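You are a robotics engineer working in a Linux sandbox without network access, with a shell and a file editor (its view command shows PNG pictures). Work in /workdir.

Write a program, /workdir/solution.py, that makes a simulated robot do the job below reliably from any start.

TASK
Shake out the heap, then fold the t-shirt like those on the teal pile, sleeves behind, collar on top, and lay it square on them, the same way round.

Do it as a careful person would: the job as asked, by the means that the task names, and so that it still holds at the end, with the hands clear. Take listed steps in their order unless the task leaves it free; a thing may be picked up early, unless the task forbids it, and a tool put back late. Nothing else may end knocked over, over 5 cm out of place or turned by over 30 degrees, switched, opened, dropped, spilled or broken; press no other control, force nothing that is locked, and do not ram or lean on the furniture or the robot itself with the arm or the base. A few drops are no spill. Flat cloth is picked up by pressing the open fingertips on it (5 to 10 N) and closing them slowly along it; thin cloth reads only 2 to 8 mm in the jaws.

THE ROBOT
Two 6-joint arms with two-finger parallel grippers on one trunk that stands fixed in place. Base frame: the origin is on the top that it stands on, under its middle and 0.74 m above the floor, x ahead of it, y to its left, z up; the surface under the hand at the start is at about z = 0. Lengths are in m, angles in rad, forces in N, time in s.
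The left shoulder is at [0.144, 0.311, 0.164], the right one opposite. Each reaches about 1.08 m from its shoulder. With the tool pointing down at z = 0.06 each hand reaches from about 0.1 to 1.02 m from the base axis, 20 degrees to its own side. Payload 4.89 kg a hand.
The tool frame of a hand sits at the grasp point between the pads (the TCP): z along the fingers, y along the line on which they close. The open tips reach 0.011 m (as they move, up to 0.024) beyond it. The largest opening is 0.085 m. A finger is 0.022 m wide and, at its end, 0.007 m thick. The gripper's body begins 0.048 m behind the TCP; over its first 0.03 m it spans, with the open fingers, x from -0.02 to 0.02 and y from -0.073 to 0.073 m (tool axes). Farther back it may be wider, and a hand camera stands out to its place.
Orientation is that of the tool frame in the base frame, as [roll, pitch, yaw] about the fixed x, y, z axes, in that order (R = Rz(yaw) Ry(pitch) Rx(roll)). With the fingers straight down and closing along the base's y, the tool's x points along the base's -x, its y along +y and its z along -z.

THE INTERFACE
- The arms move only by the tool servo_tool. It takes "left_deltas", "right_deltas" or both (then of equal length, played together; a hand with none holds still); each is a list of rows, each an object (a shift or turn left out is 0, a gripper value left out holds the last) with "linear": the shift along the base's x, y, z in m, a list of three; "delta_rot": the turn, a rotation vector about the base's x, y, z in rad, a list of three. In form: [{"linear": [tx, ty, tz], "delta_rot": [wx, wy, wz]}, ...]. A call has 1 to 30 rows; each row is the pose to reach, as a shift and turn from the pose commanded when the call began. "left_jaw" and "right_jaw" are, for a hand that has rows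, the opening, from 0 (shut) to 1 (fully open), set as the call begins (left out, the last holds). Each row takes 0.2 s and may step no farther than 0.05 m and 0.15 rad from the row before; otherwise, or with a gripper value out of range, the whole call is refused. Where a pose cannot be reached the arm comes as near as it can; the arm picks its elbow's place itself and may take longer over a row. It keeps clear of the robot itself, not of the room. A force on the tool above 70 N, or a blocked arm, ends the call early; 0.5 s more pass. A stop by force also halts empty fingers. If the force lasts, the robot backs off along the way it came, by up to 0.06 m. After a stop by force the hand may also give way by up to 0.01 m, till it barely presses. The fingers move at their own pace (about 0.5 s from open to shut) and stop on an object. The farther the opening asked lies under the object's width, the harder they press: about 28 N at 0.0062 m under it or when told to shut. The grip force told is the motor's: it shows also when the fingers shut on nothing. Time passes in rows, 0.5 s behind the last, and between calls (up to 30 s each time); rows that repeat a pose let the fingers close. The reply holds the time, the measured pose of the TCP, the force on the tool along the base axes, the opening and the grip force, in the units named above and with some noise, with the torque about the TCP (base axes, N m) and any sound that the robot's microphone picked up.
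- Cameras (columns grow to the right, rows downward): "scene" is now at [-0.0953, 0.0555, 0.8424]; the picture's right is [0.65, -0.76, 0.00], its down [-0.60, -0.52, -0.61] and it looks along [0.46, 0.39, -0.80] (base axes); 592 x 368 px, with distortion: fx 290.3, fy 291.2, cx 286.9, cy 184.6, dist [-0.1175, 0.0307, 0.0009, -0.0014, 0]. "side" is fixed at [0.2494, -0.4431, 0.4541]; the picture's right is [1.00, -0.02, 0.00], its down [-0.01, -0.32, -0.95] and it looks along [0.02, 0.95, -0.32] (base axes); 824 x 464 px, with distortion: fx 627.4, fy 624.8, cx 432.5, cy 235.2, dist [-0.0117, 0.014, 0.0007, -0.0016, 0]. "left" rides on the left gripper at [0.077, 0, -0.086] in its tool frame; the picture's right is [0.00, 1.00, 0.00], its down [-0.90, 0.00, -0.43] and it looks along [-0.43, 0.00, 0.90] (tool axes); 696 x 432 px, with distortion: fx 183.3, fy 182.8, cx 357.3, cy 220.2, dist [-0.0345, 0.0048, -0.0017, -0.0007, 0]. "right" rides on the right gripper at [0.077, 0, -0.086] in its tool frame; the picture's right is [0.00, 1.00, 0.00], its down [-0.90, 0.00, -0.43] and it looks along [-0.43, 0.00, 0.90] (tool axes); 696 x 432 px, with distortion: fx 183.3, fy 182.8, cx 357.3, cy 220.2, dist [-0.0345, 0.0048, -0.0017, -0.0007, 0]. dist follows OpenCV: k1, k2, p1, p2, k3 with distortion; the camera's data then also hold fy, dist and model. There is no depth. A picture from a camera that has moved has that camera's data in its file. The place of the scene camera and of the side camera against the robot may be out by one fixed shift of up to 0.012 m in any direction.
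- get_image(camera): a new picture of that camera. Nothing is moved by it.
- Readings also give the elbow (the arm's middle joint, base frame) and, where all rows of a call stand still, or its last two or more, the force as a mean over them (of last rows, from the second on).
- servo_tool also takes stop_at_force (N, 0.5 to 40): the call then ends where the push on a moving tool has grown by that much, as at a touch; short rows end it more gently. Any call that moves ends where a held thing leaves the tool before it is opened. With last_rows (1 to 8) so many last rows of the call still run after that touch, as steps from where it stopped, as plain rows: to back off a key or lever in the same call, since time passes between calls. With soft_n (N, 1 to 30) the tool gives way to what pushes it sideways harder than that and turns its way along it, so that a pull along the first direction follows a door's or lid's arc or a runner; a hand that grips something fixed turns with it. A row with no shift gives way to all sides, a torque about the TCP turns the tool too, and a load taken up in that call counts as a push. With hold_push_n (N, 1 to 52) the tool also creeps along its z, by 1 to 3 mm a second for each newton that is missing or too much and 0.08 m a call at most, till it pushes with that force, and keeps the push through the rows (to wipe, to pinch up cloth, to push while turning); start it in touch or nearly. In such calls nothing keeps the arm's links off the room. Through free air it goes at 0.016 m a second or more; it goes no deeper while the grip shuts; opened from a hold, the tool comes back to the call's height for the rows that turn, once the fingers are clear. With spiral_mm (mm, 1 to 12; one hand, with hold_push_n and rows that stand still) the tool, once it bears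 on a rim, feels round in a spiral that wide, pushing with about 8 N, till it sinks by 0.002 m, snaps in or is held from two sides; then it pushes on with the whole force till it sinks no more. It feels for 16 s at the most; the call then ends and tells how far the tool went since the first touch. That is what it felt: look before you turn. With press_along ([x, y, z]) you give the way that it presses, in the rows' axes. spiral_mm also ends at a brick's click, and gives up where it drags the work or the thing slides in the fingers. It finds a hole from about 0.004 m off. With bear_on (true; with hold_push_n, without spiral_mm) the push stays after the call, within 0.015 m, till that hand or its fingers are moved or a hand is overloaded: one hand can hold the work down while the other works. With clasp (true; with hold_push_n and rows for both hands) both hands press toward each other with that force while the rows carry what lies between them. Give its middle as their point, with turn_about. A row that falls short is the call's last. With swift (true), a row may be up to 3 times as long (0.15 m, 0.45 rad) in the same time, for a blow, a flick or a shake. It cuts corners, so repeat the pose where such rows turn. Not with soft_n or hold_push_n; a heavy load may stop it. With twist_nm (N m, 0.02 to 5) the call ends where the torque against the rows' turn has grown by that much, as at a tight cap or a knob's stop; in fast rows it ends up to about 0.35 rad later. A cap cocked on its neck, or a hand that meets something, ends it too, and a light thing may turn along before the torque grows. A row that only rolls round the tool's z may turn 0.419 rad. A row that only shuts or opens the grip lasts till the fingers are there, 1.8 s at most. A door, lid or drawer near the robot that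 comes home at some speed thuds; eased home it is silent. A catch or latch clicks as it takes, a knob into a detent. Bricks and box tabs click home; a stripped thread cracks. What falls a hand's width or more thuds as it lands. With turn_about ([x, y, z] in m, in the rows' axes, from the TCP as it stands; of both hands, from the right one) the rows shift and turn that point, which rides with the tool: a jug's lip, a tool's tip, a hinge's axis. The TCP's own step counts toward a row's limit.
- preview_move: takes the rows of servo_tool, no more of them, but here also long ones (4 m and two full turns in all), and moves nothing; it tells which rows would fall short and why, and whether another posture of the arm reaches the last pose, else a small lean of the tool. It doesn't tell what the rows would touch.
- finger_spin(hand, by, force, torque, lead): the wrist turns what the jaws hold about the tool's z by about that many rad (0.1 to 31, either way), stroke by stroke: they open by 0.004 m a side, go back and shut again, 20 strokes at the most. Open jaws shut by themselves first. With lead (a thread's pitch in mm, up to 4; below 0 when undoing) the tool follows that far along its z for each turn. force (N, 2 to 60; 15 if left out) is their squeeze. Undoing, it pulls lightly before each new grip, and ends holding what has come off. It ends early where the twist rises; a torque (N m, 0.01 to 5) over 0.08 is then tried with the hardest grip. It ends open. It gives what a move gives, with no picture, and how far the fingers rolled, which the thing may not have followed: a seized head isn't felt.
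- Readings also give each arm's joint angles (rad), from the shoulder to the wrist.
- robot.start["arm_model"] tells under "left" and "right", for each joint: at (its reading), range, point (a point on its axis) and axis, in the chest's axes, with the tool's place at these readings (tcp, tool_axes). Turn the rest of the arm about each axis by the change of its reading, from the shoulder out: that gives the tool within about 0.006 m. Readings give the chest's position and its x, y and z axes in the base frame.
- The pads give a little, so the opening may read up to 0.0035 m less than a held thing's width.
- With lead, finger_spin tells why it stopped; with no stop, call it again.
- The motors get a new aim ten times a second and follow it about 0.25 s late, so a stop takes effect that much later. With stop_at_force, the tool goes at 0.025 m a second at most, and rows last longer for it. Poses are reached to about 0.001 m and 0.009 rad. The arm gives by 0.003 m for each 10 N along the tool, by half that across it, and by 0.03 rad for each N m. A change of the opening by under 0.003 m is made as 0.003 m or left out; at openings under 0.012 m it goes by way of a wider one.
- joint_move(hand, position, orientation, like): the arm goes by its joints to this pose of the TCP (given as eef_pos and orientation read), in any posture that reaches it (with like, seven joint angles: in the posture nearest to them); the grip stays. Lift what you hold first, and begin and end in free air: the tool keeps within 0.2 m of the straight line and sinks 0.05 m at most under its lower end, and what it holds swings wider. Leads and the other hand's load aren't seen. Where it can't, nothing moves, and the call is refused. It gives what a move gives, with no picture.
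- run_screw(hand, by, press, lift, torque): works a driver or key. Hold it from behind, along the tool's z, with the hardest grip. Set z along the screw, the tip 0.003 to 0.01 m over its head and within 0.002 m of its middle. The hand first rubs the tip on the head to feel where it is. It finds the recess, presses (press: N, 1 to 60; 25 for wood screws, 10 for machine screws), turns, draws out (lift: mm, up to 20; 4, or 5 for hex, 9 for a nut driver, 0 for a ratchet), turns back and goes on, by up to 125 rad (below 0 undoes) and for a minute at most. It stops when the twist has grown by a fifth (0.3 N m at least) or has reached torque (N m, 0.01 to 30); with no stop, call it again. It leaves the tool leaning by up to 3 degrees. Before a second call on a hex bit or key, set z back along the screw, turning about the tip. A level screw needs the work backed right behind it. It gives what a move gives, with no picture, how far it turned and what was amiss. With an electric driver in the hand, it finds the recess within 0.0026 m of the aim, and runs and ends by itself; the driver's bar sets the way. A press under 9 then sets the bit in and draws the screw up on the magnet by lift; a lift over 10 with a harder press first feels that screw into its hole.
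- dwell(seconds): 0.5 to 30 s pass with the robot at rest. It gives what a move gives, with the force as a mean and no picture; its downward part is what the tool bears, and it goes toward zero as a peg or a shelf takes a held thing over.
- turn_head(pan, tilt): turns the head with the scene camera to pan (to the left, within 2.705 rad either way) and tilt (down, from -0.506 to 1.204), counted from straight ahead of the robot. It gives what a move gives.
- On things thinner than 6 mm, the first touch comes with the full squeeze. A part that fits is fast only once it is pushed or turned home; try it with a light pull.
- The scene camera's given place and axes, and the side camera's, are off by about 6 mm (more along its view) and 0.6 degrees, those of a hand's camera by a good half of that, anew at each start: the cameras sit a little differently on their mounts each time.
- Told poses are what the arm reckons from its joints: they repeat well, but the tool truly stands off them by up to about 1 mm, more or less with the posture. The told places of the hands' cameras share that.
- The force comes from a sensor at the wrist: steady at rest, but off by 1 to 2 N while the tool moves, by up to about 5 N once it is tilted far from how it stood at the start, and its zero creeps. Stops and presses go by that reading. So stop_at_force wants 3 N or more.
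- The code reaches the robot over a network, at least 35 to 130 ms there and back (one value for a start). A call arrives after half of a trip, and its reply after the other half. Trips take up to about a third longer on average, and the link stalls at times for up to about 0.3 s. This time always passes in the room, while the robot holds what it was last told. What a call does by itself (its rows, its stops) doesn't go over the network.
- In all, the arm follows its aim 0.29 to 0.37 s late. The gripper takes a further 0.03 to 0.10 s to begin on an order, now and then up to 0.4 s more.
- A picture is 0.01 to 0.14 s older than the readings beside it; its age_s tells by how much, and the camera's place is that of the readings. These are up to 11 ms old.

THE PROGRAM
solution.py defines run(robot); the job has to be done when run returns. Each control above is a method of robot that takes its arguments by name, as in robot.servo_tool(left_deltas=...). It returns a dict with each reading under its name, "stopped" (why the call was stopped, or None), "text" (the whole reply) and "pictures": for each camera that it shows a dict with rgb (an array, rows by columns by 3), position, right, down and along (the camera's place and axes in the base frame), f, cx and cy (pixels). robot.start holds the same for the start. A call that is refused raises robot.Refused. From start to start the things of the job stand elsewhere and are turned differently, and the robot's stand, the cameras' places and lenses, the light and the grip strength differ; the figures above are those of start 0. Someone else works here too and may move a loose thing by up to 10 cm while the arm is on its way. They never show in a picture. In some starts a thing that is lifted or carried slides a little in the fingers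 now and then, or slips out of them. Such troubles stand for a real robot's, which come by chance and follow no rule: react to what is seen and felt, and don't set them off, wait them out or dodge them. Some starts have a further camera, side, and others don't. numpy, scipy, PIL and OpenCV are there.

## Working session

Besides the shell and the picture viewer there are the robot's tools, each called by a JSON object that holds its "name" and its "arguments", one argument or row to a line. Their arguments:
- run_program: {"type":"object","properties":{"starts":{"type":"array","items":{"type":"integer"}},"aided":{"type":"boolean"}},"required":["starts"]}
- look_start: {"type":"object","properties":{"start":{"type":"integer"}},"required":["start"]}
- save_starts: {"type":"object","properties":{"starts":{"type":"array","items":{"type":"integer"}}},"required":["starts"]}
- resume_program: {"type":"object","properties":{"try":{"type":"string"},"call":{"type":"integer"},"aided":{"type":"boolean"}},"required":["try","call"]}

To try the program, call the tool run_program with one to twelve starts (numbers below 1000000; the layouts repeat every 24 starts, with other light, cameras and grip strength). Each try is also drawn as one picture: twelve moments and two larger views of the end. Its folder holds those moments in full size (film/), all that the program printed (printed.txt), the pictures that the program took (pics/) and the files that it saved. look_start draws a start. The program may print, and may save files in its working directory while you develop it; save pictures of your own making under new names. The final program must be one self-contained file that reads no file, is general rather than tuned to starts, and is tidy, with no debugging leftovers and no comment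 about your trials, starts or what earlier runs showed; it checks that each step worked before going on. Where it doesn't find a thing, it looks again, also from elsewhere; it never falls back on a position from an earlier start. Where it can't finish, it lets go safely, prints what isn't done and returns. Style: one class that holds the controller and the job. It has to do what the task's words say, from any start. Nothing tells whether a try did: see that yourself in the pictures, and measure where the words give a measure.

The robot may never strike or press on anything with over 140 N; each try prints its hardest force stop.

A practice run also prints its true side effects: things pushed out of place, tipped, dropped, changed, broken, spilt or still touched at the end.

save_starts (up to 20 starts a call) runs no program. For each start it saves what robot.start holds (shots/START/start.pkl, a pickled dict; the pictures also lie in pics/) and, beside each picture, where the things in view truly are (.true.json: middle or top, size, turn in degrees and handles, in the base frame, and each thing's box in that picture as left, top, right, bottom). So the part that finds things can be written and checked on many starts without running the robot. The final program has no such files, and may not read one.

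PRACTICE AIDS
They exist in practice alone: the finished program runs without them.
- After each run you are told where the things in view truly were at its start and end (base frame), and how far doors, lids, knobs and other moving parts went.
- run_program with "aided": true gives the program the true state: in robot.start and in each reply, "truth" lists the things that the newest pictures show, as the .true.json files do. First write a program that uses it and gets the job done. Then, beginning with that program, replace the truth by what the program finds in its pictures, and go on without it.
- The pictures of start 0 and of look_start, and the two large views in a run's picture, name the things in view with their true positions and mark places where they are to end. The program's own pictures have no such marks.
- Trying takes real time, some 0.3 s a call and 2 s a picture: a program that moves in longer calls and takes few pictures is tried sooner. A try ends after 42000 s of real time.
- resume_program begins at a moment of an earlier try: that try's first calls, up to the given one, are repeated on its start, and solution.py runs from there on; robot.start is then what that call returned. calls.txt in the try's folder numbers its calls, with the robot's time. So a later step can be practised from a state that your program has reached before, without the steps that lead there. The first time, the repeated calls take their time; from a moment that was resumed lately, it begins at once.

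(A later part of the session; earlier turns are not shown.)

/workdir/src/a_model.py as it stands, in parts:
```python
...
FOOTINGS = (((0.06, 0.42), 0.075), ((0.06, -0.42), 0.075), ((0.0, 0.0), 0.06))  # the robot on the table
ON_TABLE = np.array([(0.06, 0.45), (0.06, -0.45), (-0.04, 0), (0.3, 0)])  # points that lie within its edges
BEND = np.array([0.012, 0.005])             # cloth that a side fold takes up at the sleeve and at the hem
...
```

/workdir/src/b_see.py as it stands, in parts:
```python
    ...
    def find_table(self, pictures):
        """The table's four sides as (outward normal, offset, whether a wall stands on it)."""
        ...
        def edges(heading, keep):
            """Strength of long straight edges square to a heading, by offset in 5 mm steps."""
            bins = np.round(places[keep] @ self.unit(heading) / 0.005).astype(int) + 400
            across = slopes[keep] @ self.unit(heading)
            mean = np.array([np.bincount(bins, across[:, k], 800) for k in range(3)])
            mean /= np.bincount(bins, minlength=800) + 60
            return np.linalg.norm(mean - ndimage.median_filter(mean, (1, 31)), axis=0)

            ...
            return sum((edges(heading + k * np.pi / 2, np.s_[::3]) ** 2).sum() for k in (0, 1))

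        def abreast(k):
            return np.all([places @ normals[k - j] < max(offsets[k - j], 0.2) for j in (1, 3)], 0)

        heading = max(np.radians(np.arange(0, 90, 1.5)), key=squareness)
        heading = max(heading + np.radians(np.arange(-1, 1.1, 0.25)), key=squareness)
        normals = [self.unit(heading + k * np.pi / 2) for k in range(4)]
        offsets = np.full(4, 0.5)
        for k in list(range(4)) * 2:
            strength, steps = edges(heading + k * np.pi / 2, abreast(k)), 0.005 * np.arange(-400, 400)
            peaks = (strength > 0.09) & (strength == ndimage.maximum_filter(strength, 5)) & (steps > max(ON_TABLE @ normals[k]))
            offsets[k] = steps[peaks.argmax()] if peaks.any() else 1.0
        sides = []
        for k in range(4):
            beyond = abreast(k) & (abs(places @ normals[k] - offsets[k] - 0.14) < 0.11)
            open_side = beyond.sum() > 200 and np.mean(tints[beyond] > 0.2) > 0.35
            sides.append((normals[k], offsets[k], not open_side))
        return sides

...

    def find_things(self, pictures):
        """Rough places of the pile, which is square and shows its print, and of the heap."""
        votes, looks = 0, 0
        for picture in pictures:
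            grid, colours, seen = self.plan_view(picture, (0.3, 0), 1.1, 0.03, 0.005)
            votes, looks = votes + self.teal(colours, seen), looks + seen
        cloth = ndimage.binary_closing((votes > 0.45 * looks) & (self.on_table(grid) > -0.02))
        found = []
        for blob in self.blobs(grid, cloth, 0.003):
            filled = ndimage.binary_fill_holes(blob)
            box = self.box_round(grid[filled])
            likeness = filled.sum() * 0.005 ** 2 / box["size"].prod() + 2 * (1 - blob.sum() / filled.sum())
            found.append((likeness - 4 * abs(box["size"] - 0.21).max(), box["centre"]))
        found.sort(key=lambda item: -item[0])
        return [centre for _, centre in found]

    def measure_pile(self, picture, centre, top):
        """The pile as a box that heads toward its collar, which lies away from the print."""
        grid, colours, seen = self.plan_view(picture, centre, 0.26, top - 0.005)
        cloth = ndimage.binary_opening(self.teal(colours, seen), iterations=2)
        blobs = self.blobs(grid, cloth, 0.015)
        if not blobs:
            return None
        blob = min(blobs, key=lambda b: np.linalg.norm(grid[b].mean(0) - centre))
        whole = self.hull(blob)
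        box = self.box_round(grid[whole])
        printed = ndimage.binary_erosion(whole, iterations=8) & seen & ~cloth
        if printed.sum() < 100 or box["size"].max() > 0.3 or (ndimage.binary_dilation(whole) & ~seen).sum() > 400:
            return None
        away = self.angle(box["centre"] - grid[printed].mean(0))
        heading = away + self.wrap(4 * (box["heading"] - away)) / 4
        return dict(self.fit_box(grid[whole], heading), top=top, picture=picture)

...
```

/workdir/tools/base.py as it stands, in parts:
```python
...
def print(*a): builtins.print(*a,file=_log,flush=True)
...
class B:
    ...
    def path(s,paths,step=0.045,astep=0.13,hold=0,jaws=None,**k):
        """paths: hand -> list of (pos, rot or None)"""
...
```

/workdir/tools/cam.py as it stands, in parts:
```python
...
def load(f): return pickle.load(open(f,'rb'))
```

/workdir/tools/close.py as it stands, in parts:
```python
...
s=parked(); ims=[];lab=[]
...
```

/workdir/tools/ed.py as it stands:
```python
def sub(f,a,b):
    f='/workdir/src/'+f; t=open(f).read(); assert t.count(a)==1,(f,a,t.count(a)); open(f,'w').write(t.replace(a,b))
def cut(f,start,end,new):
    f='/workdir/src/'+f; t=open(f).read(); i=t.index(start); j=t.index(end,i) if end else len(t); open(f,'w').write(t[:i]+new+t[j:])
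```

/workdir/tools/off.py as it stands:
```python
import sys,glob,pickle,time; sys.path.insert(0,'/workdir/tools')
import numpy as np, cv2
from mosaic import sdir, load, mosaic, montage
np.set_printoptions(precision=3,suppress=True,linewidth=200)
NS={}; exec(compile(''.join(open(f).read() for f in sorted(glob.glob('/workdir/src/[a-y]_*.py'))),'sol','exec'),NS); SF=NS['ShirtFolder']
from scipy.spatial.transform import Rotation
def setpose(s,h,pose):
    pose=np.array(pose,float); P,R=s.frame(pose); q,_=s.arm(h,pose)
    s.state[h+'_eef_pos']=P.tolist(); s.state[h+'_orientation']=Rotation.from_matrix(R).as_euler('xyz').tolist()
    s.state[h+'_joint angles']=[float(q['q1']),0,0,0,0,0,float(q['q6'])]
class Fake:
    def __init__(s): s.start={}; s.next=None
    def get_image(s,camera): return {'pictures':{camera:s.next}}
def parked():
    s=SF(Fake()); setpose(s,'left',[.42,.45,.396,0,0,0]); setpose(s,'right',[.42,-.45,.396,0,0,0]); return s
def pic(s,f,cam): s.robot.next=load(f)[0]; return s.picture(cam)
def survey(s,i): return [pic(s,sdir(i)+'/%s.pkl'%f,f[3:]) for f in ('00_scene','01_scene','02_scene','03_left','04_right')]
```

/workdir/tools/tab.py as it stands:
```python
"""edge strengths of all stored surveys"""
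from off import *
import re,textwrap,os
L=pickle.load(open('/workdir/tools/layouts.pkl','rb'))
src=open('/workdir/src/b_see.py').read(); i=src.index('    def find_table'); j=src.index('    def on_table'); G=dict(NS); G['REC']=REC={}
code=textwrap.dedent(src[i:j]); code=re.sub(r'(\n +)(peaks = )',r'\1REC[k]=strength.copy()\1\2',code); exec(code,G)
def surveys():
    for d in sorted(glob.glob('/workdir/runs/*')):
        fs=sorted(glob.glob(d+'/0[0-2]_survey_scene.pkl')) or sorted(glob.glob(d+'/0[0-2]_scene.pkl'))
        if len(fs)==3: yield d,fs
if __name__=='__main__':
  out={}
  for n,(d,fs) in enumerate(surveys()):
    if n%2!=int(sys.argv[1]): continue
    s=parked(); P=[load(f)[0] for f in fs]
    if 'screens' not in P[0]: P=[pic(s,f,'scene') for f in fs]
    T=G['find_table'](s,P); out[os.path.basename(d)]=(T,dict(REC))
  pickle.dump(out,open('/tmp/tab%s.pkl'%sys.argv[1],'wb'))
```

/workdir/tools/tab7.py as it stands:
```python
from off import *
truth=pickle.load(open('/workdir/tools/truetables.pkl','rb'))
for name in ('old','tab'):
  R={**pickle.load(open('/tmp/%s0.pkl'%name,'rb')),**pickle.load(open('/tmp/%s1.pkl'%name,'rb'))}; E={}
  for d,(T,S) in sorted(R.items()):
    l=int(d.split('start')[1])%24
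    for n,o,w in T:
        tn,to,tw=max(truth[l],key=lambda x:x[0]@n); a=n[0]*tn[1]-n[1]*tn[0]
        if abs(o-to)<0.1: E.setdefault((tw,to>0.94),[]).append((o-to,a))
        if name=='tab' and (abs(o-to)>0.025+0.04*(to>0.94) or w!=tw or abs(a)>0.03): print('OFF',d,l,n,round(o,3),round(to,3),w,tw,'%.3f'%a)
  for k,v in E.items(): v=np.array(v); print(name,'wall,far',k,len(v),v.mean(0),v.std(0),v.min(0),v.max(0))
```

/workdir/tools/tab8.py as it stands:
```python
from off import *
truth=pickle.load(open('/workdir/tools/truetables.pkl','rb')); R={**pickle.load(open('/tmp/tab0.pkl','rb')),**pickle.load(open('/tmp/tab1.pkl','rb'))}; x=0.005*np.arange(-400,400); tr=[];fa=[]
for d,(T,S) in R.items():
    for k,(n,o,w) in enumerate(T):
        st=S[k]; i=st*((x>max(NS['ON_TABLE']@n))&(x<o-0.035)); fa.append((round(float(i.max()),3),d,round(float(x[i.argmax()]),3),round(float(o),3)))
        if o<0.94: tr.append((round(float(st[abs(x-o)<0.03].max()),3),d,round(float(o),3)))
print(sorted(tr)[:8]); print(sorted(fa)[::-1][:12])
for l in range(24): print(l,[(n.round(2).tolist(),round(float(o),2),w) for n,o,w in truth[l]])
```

View /workdir/view/a.png

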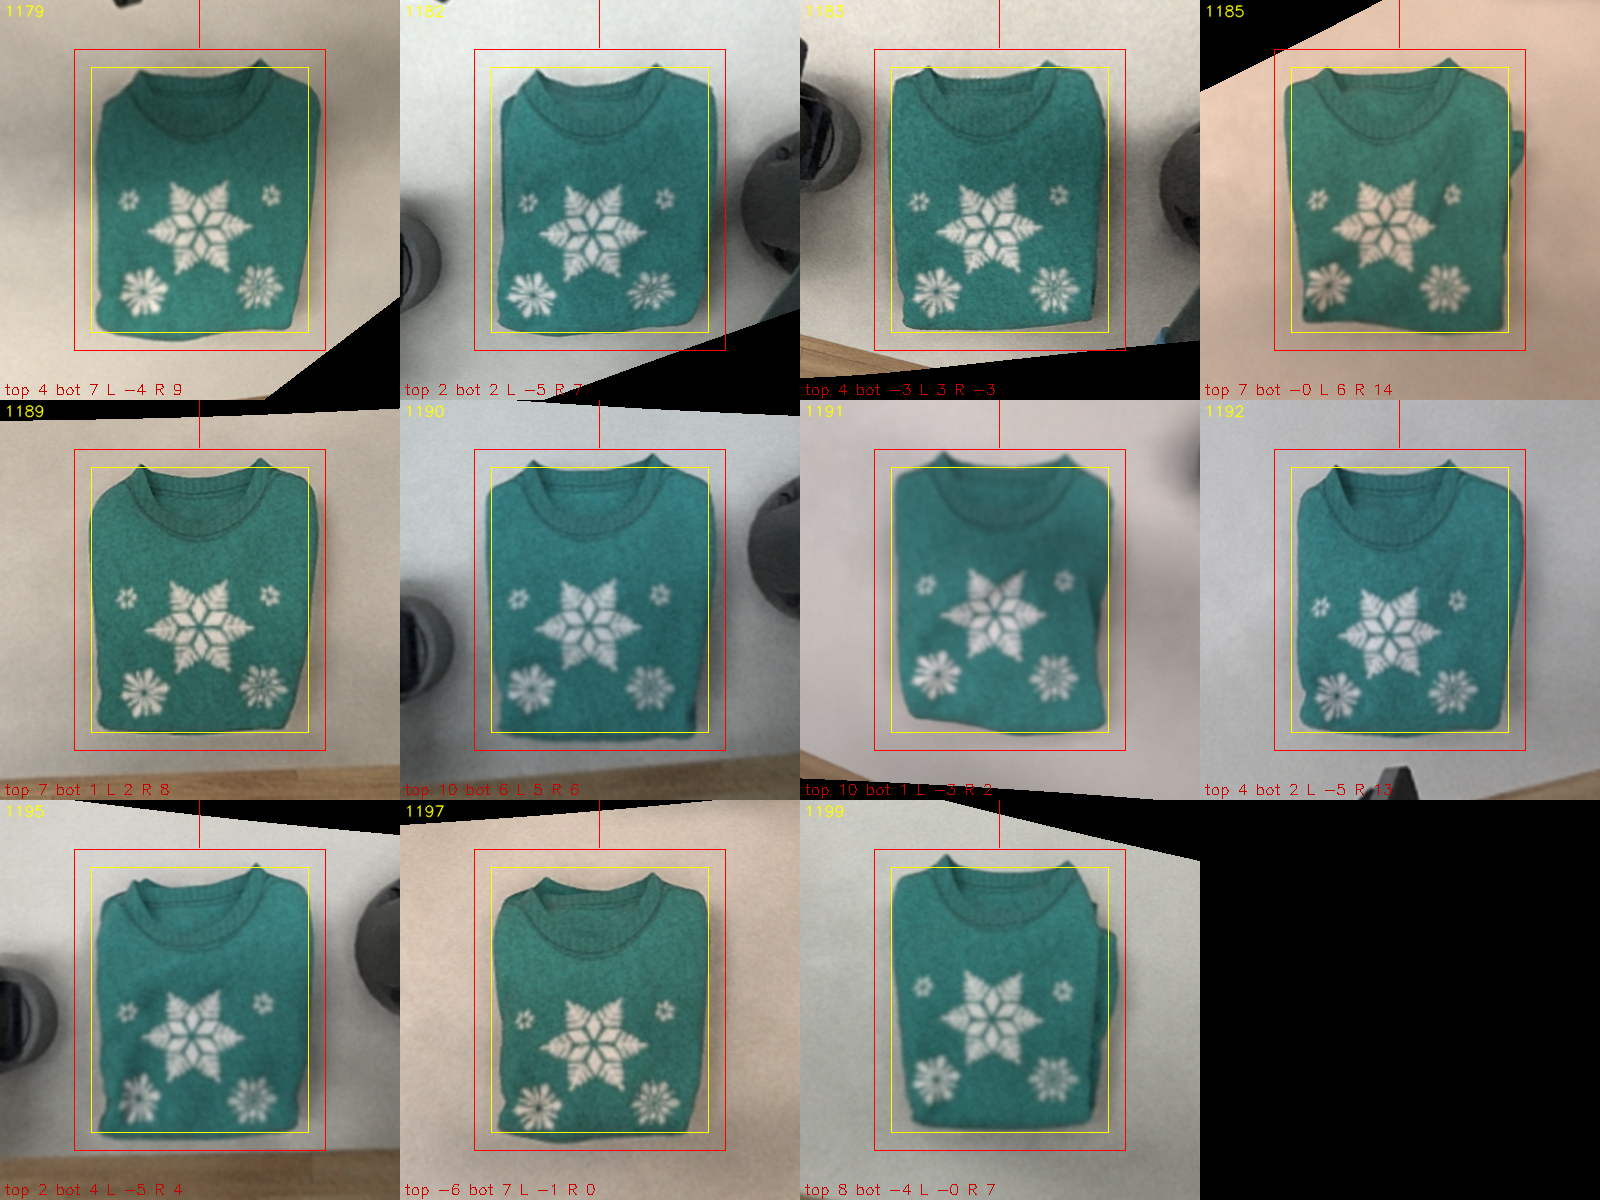

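```bash
cd /workdir && sed -i 's/(-0.04, 0), (0.3, 0)/(-0.052, 0), (0.3, 0)/' src/a_model.py; sed -i 's/(strength > 0.09)/(strength > 0.095)/' src/b_see.py; export OMP_NUM_THREADS=1 OPENBLAS_NUM_THREADS=1; (tools/py tools/tab.py 0 & tools/py tools/tab.py 1; wait); tools/py tools/tab7.py; tools/py tools/tab8.py | head -2; cat > tools/tab9.py <<'E'
from off import *
R={**pickle.load(open('/tmp/tab0.pkl','rb')),**pickle.load(open('/tmp/tab1.pkl','rb'))}; x=0.005*np.arange(-400,400); tr=[];fa=[]
for d,(T,S) in R.items():
    for k,(n,o,w) in enumerate(T):
        st=S[k]*(x>max(NS['ON_TABLE']@n)); i=st*(x<o-0.035)
        if o<0.94: tr.append((round(float(st[abs(x-o)<0.003].max()/st.max()),3),d,round(float(o),3))); fa.append((round(float(i.max()/max(0.095,0.3*st.max())),2),d,round(float(x[i.argmax()]),3),round(float(st.max()),2)))
print(sorted(tr)[:8]); print(sorted(fa)[::-1][:12])
E
tools/py tools/tab9.py
```

```text
old wall,far (False, np.False_) 383 [-0.     0.001] [0.008 0.007] [-0.025 -0.022] [0.06  0.026]
old wall,far (True, np.False_) 216 [0.    0.001] [0.008 0.007] [-0.025 -0.022] [0.04  0.026]
old wall,far (True, np.True_) 157 [0.002 0.   ] [0.016 0.007] [-0.045 -0.022] [0.055 0.026]
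OFF 026_start1013 5 [-0.713  0.701] 0.66 0.62 True True -0.004
OFF 034_start1067 11 [1.    0.009] 0.705 0.73 True True -0.009
OFF 034_start1075 19 [1. 0.] 0.695 0.668 True True 0.000
OFF 042_start1163 11 [ 1.    -0.004] 0.705 0.73 True True 0.004
OFF 042_start1164 12 [0. 1.] 0.53 0.555 False False 0.004
tab wall,far (False, np.False_) 384 [-0.     0.001] [0.007 0.008] [-0.025 -0.022] [0.025 0.026]
tab wall,far (True, np.True_) 167 [-0.     0.001] [0.019 0.008] [-0.045 -0.022] [0.06  0.026]
tab wall,far (True, np.False_) 217 [0.001 0.001] [0.009 0.008] [-0.025 -0.022] [0.04  0.026]
[(0.144, '042_start1163', 0.705), (0.156, '041_start1156', 0.67), (0.165, '038_start1084', 0.685), (0.166, '026_start1013', 0.43), (0.171, '026_start1012', 0.68), (0.179, '027_start1042', 0.72), (0.184, '034_start1060', 0.68), (0.197, '006_start4', 0.67)]
[(0.09, '039_start1107', 0.96, 1.0), (0.074, '043_start1192', 0.96, 1.0), (0.068, '034_start1071', 0.34, 0.38), (0.063, '038_start1095', 0.34, 0.385), (0.061, '023_start5', 0.345, 0.385), (0.061, '022_start5', 0.345, 0.385), (0.061, '021_start5', 0.345, 0.385), (0.061, '006_start5', 0.345, 0.385), (0.058, '006_start4', 0.055, 0.095), (0.057, '007_start19', 0.055, 0.15), (0.056, '024_start4', 0.055, 0.095), (0.056, '023_start4', 0.055, 0.095)]
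[(0.791, '026_start1013', 0.43), (1.0, '005_start21', 0.22), (1.0, '005_start21', 0.5), (1.0, '005_start21', 0.6), (1.0, '006_start0', 0.135), (1.0, '006_start0', 0.49), (1.0, '006_start0', 0.68), (1.0, '006_start1', 0.135)]
[(0.6, '038_start1095', 0.34, 0.35), (0.58, '034_start1071', 0.34, 0.39), (0.52, '023_start5', 0.345, 0.39), (0.52, '022_start5', 0.345, 0.39), (0.52, '021_start5', 0.345, 0.39), (0.51, '006_start5', 0.345, 0.39), (0.47, '027_start1037', 0.34, 0.38), (0.43, '043_start1181', 0.345, 0.38), (0.43, '042_start1167', 0.335, 0.4), (0.43, '041_start1171', 0.055, 0.39), (0.43, '026_start1013', 0.3, 0.38), (0.43, '007_start15', 0.31, 0.4)]
```

```bash
cd /workdir && cat > tools/e1.py <<'E'
from ed import *
cut('b_see.py','''            strength, steps = edges(''','''        sides = []''','''            strength = edges(heading + k * np.pi / 2, abreast(k)) * (steps > max(ON_TABLE @ normals[k]))
            peaks = (strength > max(0.09, 0.3 * strength.max())) & (strength == ndimage.maximum_filter(strength, 5))
            offsets[k] = steps[peaks.argmax()] if peaks.any() else 1.0
''')
sub('b_see.py','offsets = np.full(4, 0.5)','offsets, steps = np.full(4, 0.5), 0.005 * np.arange(-400, 400)')
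E
tools/py tools/e1.py; cat > tools/things.py <<'E'
from tab import *
rows=[]
for n,(d,fs) in enumerate(surveys()):
    if n%2!=int(sys.argv[1]): continue
    hs=sorted(glob.glob(d+'/0[34]_*.pkl')); s=parked(); l=int(d.split('start')[1])%24; P=[load(f)[0] for f in fs+hs]
    if len(hs)<2: continue
    if 'screens' not in P[0]: P=[pic(s,f,c) for f,c in zip(fs+hs,['scene']*3+['left','right'])]
    s.table=s.find_table(P[:3]); rec=[]; b=s.box_round
    def br(p): r=b(p); rec.append((len(p)*.005**2,r)); return r
    s.box_round=br; G2=dict(NS); src2=textwrap.dedent(src[src.index('    def find_things'):src.index('    def measure_pile')]).replace('[centre for _, centre in found]','found'); exec(src2,G2)
    F=G2['find_things'](s,P)
    if len(F)!=2: print(d,F)
    if len(F)>1: rows.append((round(F[0][0]-F[1][0],2),round(F[0][0],2),round(F[1][0],2),os.path.basename(d),l,round(np.linalg.norm(F[0][1]-L[l]['pile']['centre']),3),round(np.linalg.norm(F[1][1]-L[l]['cuffs'].mean(0)),3),round(min(a for a,_ in rec),4)))
f=lambda r:[float(x) if not isinstance(x,str) else x for x in r]
for k,sg in ((0,1),(5,-1),(6,-1),(7,1)):
    for r in sorted(rows,key=lambda r:sg*r[k])[:3]: print(k,f(r))
E
export OMP_NUM_THREADS=1 OPENBLAS_NUM_THREADS=1; (tools/py tools/things.py 0 > /tmp/a0 & tools/py tools/things.py 1 >/tmp/a1; wait); cat /tmp/a0 /tmp/a1; cat tools/al.py; cat tools/fin.py; cat tools/close.py
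```

```text
/workdir/runs/005_start21 [(np.float64(0.9234623645194976), array([0.358, 0.177])), (np.float64(0.4666995230927673), array([ 0.168, -0.182])), (np.float64(0.27513875205257), array([-0.035, -0.053]))]
0 [0.16, 0.84, 0.68, '027_start1049', 17.0, 0.01, 0.01, 0.0294]
0 [0.18, 0.9, 0.72, '023_start20', 20.0, 0.01, 0.009, 0.0306]
0 [0.19, 0.91, 0.71, '022_start20', 20.0, 0.01, 0.009, 0.0305]
5 [0.24, 0.9, 0.66, '026_start1013', 5.0, 0.027, 0.01, 0.0302]
5 [0.42, 0.95, 0.53, '039_start1113', 9.0, 0.024, 0.011, 0.0286]
5 [0.37, 0.9, 0.53, '043_start1192', 16.0, 0.023, 0.012, 0.0297]
6 [0.46, 0.92, 0.47, '005_start21', 21.0, 0.018, 0.017, 0.0075]
6 [0.35, 0.95, 0.6, '022_start7', 7.0, 0.006, 0.017, 0.0308]
6 [0.35, 0.95, 0.6, '023_start7', 7.0, 0.006, 0.017, 0.0308]
7 [0.46, 0.92, 0.47, '005_start21', 21.0, 0.018, 0.017, 0.0075]
7 [0.43, 0.92, 0.49, '007_start13', 13.0, 0.005, 0.014, 0.0265]
7 [0.43, 0.92, 0.49, '022_start13', 13.0, 0.005, 0.014, 0.0266]
0 [0.15, 0.85, 0.7, '027_start1042', 10.0, 0.011, 0.013, 0.0299]
0 [0.18, 0.9, 0.72, '024_start20', 20.0, 0.01, 0.009, 0.0306]
0 [0.18, 0.88, 0.7, '041_start1172', 20.0, 0.019, 0.005, 0.0302]
5 [0.41, 0.93, 0.52, '026_start1017', 9.0, 0.026, 0.018, 0.0273]
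5 [0.29, 0.91, 0.62, '043_start1181', 5.0, 0.023, 0.021, 0.0315]
5 [0.44, 0.92, 0.48, '026_start1029', 21.0, 0.022, 0.006, 0.0283]
6 [0.29, 0.92, 0.63, '038_start1085', 5.0, 0.021, 0.022, 0.0319]
6 [0.36, 0.92, 0.57, '022_start5', 5.0, 0.006, 0.021, 0.0301]
6 [0.36, 0.92, 0.57, '023_start5', 5.0, 0.006, 0.021, 0.0301]
7 [0.48, 0.91, 0.43, '039_start1120', 16.0, 0.009, 0.015, 0.0242]
7 [0.39, 0.91, 0.51, '039_start1127', 23.0, 0.006, 0.013, 0.0257]
7 [0.43, 0.92, 0.49, '024_start13', 13.0, 0.005, 0.014, 0.0267]
"""al.py runs : aligned views (collar up) flat / first fold / strip / packet / on pile, and numbers"""
from off import *
import os,re
from scipy import ndimage
s=parked(); s.table=[(np.array([1.,0]),9,False)]
def view(fs,c,h,ra,rb,z,k=0.0016):
    loc=np.stack(np.meshgrid(np.arange(ra[0],ra[1],k),np.arange(-rb,rb,k),indexing='ij'),-1); P=c+loc@s.axes(h); P=np.concatenate([P,np.full(P.shape[:2]+(1,),z)],-1)
    out=np.zeros(P.shape,'f4'); seen=np.zeros(P.shape[:2],bool); M=seen.copy()
    for f in fs:
        p=load(f)[0]; u,v,ins=s.project(p,P); col=cv2.remap(p['rgb'].astype('f4'),u.astype('f4'),v.astype('f4'),cv2.INTER_CUBIC)
        ins&=~s.hidden(p['position'],P.reshape(-1,3),*p['screens']).reshape(ins.shape); m=s.teal(col,ins); new=ins&~seen
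        out[new]=(col*140/np.median(col[m][:,1]))[new]; M|=m&new; seen|=ins
    lb,n=ndimage.label(M); M=ndimage.binary_fill_holes(lb==np.bincount(lb[lb>0]).argmax())
    return np.ascontiguousarray(np.clip(out,0,255).astype('u1')[...,::-1]),loc[M]
def groups(d):
    fs=sorted(glob.glob(d+'/*.pkl'),key=lambda f:int(os.path.basename(f).split('_')[0])); G={}; prev=None
    for f in fs:
        k=os.path.basename(f).split('_',1)[1][:-4]
        if k=='check_look' and k in G and 'stack_look' in G and G[k][0]>G['stack_look'][0]: continue
        if k!=prev: G[k]=[]
        G[k].append(f); prev=k
    return G
rows=[]
for run in sys.argv[1].split(','):
  for d in sorted(glob.glob('/workdir/runs/'+run+'*')):
    G=groups(d); L=open(d+'/log.txt').read()
    if 'check_look' not in G or 'FLAT' not in L: continue
    c,h,ln=eval(re.findall('FLAT (.*)',L)[-1].replace('array','np.array'))
    bx=lambda n:[float(x) for x in re.findall(r'-?\d+\.\d*',re.findall('BOX %s (.*)'%n,L)[-1])]
    a,qa=view(G['spread_out_look'],c,h,(-.24,.06),.28,.004); b,qb=view(G['fold_side_look'],c,h,(-.24,.06),.28,.004); b=b[:,:270]
    B=bx('halve'); e,qe=view(G['halve_look'],np.array(B[:2]),B[2],(-.24,.06),.13,.008)
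    K=bx('stack'); f,qf=view(G['stack_look'][1:],np.array(K[:2]),K[2],(-.13,.17),.13,.012)
    P=load(G['check_look'][0])[0]['pile']; g,qg=view(G['check_look'][:1],P['centre'],P['heading']+np.pi,(-.15,.15),.14,P['top']+0.018); g=np.ascontiguousarray(g[:,::-1])
    ck=re.findall(r'CHECK .* left \[(.*?)\]',L.split('STEP stack')[-1])[0]; left=np.array(ck.split(),float); off=left[[0,3,4]].mean()+ (left[3:].mean()-left[1:3].mean())*0.8
    w=-qg[(qg[:,0]<0)][:,1]; ws=qe[qe[:,0]<-0.05][:,1]
    tip=[qe[np.where(sg*qe[:,1]>0.02,qe[:,0]-0.2*sg*qe[:,1]*(abs(qe[:,1])<0.07),1).argmin(),1] for sg in (1,-1)]; t=np.mean(tip)
    r=1000*np.array([qa[:,1].max(),-qa[:,1].min(),ws.max()-t,-ws.min()+t,np.ptp(qf[qf[:,0]<0][:,1]),w.max()-off,-w.min()+off,np.ptp(w),off])
    name=os.path.basename(d).replace('start',''); print(name,'reach %3.0f %3.0f  strip %3.0f %3.0f packet %3.0f final %3.0f %3.0f = %3.0f off %3.0f'%tuple(r),flush=True)
    H=min(len(x) for x in (a,b,e,f,g)); im=np.ascontiguousarray(np.hstack([x[:H] for x in (a,b,e,f,g)])); cv2.putText(im,name+' w%.0f'%r[7],(2,14),0,0.5,(0,0,255)); rows.append((r,name,im))
pickle.dump(rows,open('/tmp/al.pkl','wb')); rows.sort(key=lambda x:-x[0][7])
for o,part in (('a',rows[:9]),('b',rows[-9:])): cv2.imwrite('/workdir/view/%s.png'%o,np.vstack([x[2] for x in part]))
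R=np.array([x[0] for x in rows]); print(R.mean(0),R.std(0)); print(np.corrcoef(R.T).round(2))
"""fin.py run [starts]: last check picture in the pile's frame, collar up, with the pile's outline and 1.5 cm beyond"""
from off import *
import os
from scipy import ndimage
s=parked(); ims=[];lab=[]; W=int(os.environ.get('W',400)); R=0.17
ds=sorted(glob.glob('/workdir/runs/'+sys.argv[1]+'*'),key=lambda d:int(d.split('start')[1]))
if len(sys.argv)>2: ds=[d for d in ds if d.split('start')[1] in sys.argv[2].split(',')]
for d in ds:
    fs=sorted(glob.glob(d+'/[0-9][0-9]_check_look.pkl'))
    for f in (fs if os.environ.get('ALL') else fs[-1:]):
        p=load(f)[0]; P=p['pile']; ax=s.axes(P['heading']); t=np.linspace(R,-R,W)
        loc=np.stack(np.meshgrid(t,t,indexing='ij'),-1); pts=np.concatenate([P['centre']+loc@ax,np.full((W,W,1),P["top"]+0.018)],-1)
        u,v,ins=s.project(p,pts); col=cv2.remap(p['rgb'].astype('f4'),u.astype('f4'),v.astype('f4'),cv2.INTER_CUBIC)
        m=s.teal(col,ins); lb,n=ndimage.label(m); m=ndimage.binary_fill_holes(lb==np.bincount(lb[lb>0]).argmax()); q=loc[m]
        im=np.ascontiguousarray(np.clip(col*110/np.median(col[m][:,1]),0,255).astype('u1')[...,::-1])
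        px=lambda a,b:(int((R-b)*W/2/R),int((R-a)*W/2/R))
        h=np.array([0.226,0.184])/2
        for e,c in ((0,(0,255,255)),(0.015,(0,0,255))): cv2.rectangle(im,px(*(h+e)),px(*-(h+e)),c,1)
        cv2.line(im,px(R,0),px(R-0.04,0),(0,0,255))
        over=1000*np.r_[q[:,0].max()-h[0],-q[:,0].min()-h[0],q[:,1].max()-h[1],-q[:,1].min()-h[1]]
        txt='top %.0f bot %.0f L %.0f R %.0f'%tuple(over); print(d.split('start')[1],txt,'cam h %.2f off %.2f'%(p['position'][2],np.linalg.norm(p['position'][:2]-P['centre'])))
        cv2.putText(im,txt,(4,W-6),0,0.5,(0,0,200)); ims.append(im); lab.append(d.split('start')[1])
cv2.imwrite('/workdir/view/a.png',montage(ims,int(os.environ.get('C',4)),W,lab))
from off import *
s=parked(); ims=[];lab=[]
for n in sys.argv[2].split(','):
  d='/workdir/runs/%s_start%s'%(sys.argv[1],n); g=lambda k:sorted(glob.glob(d+'/*_'+k+'.pkl'))
  for f in g('stack_hangsi')[-1:]+g('stack_hangsc')[-1:]+g('stack_downle')[-1:]+g('stack_downri')[-1:]+g('check_look')[:1]+g('check_look')[-1:]+g('check_endsi')[-1:]+g('check_endsc')[-1:]:
    p=load(f)[0]; c=np.r_[p['pile']['centre'],0.16 if 'hang' in f else 0.05]
    if 'hang' in f: c[:2]+=0.15*s.unit(p['pile']['heading'])
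    z=c-p['position']; z/=np.linalg.norm(z); x=np.cross(z,[0,0,1] if abs(z[2])<0.95 else np.r_[s.unit(p['pile']['heading']),0]); x/=np.linalg.norm(x); y=np.cross(z,x); t=np.linspace(-.17,.17,440)
    u,v,ins=s.project(p,c+t[None,:,None]*x+t[:,None,None]*y); im=cv2.remap(p['rgb'],u.astype('f4'),v.astype('f4'),cv2.INTER_CUBIC)
    ims.append(np.clip(im[...,::-1]*1.5,0,255).astype('u1')); lab.append(n+' '+f.split('/')[-1][:-4])
cv2.imwrite('/workdir/view/a.png',montage(ims,4,440,lab))
```

```bash
cd /workdir && tools/py tools/al.py 042,043 2>&1 | tail -40; tools/py tools/fin.py 042; tools/py tools/close.py 043 1185,1199
```

```text
042_1154 reach 240 187  strip  88  82 packet 170 final  85 104 = 189 off   0
042_1157 reach 210 171  strip  98  79 packet 179 final  91  97 = 189 off  12
042_1159 reach 208 237  strip  86  95 packet 179 final  86 109 = 195 off   6
042_1163 reach 237 237  strip  95  84 packet 176 final  90 108 = 198 off  13
042_1164 reach 229 238  strip  94  90 packet 182 final  93  93 = 186 off  -1
042_1165 reach 240 224  strip  89  95 packet 181 final  81 114 = 195 off  14
042_1168 reach 246 227  strip  90  88 packet 179 final  85  97 = 182 off  11
042_1170 reach 229 190  strip  87  84 packet 170 final  84 105 = 189 off  10
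042_1173 reach 203 195  strip  87  82 packet 168 final  78 104 = 182 off  17
042_1174 reach 242 245  strip  84  90 packet 174 final  80  95 = 174 off  11
042_1175 reach 245 235  strip  87  74 packet 162 final  94  85 = 179 off  -0
043_1179 reach 242 226  strip  86  95 packet 176 final  88 101 = 189 off  -0
043_1182 reach 224 243  strip  89  90 packet 176 final  83  99 = 182 off   1
043_1183 reach 237 240  strip  82  86 packet 165 final  83 101 = 184 off  14
043_1185 reach 238 219  strip  79  94 packet 173 final  81 126 = 206 off  26
043_1189 reach 227 229  strip  96  80 packet 176 final  90 102 = 192 off   3
043_1190 reach 237 211  strip  91  86 packet 174 final  88 105 = 194 off   7
043_1191 reach 226 235  strip  90  88 packet 176 final  80 104 = 184 off  20
043_1192 reach 222 216  strip  82  95 packet 179 final  75 120 = 195 off  20
043_1195 reach 242 232  strip  84  89 packet 170 final  81  98 = 179 off  14
043_1197 reach 243 243  strip  87  90 packet 176 final  84  96 = 181 off   6
043_1199 reach 211 230  strip  96  61 packet 166 final  86 106 = 192 off   6
[230.764 223.273  88.509  86.327 173.964  84.879 103.194 188.073   9.521] [12.717 19.877  4.846  7.919  5.398  4.818  8.716  7.359  7.281]
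[[ 1.    0.34 -0.33  0.28 -0.08  0.07 -0.19 -0.18 -0.1 ]
 [ 0.34  1.   -0.19  0.21  0.06 -0.   -0.19 -0.23 -0.14]
 [-0.33 -0.19  1.   -0.56  0.24  0.64 -0.31  0.06 -0.37]
 [ 0.28  0.21 -0.56  1.    0.6  -0.4   0.32  0.11  0.25]
 [-0.08  0.06  0.24  0.6   1.    0.    0.22  0.26  0.05]
 [ 0.07 -0.    0.64 -0.4   0.    1.   -0.54  0.02 -0.68]
 [-0.19 -0.19 -0.31  0.32  0.22 -0.54  1.    0.83  0.64]
 [-0.18 -0.23  0.06  0.11  0.26  0.02  0.83  1.    0.32]
 [-0.1  -0.14 -0.37  0.25  0.05 -0.68  0.64  0.32  1.  ]]
1154 top 9 bot 1 L 3 R 11 cam h 0.38 off 0.00
1157 top 10 bot -0 L -0 R 1 cam h 0.38 off 0.00
1159 top 10 bot -4 L -0 R 11 cam h 0.38 off 0.00
1163 top 12 bot 7 L 4 R 10 cam h 0.38 off 0.00
1164 top -0 bot 8 L 0 R 4 cam h 0.38 off 0.06
1165 top 1 bot 6 L 1 R 8 cam h 0.38 off 0.00
1168 top 5 bot 8 L -2 R 4 cam h 0.38 off 0.00
1170 top 8 bot 2 L 1 R 4 cam h 0.38 off 0.00
1173 top 7 bot -4 L -6 R 4 cam h 0.38 off 0.00
1174 top 3 bot -0 L -5 R -2 cam h 0.37 off 0.00
1175 top 11 bot -2 L 1 R -6 cam h 0.38 off 0.00
```

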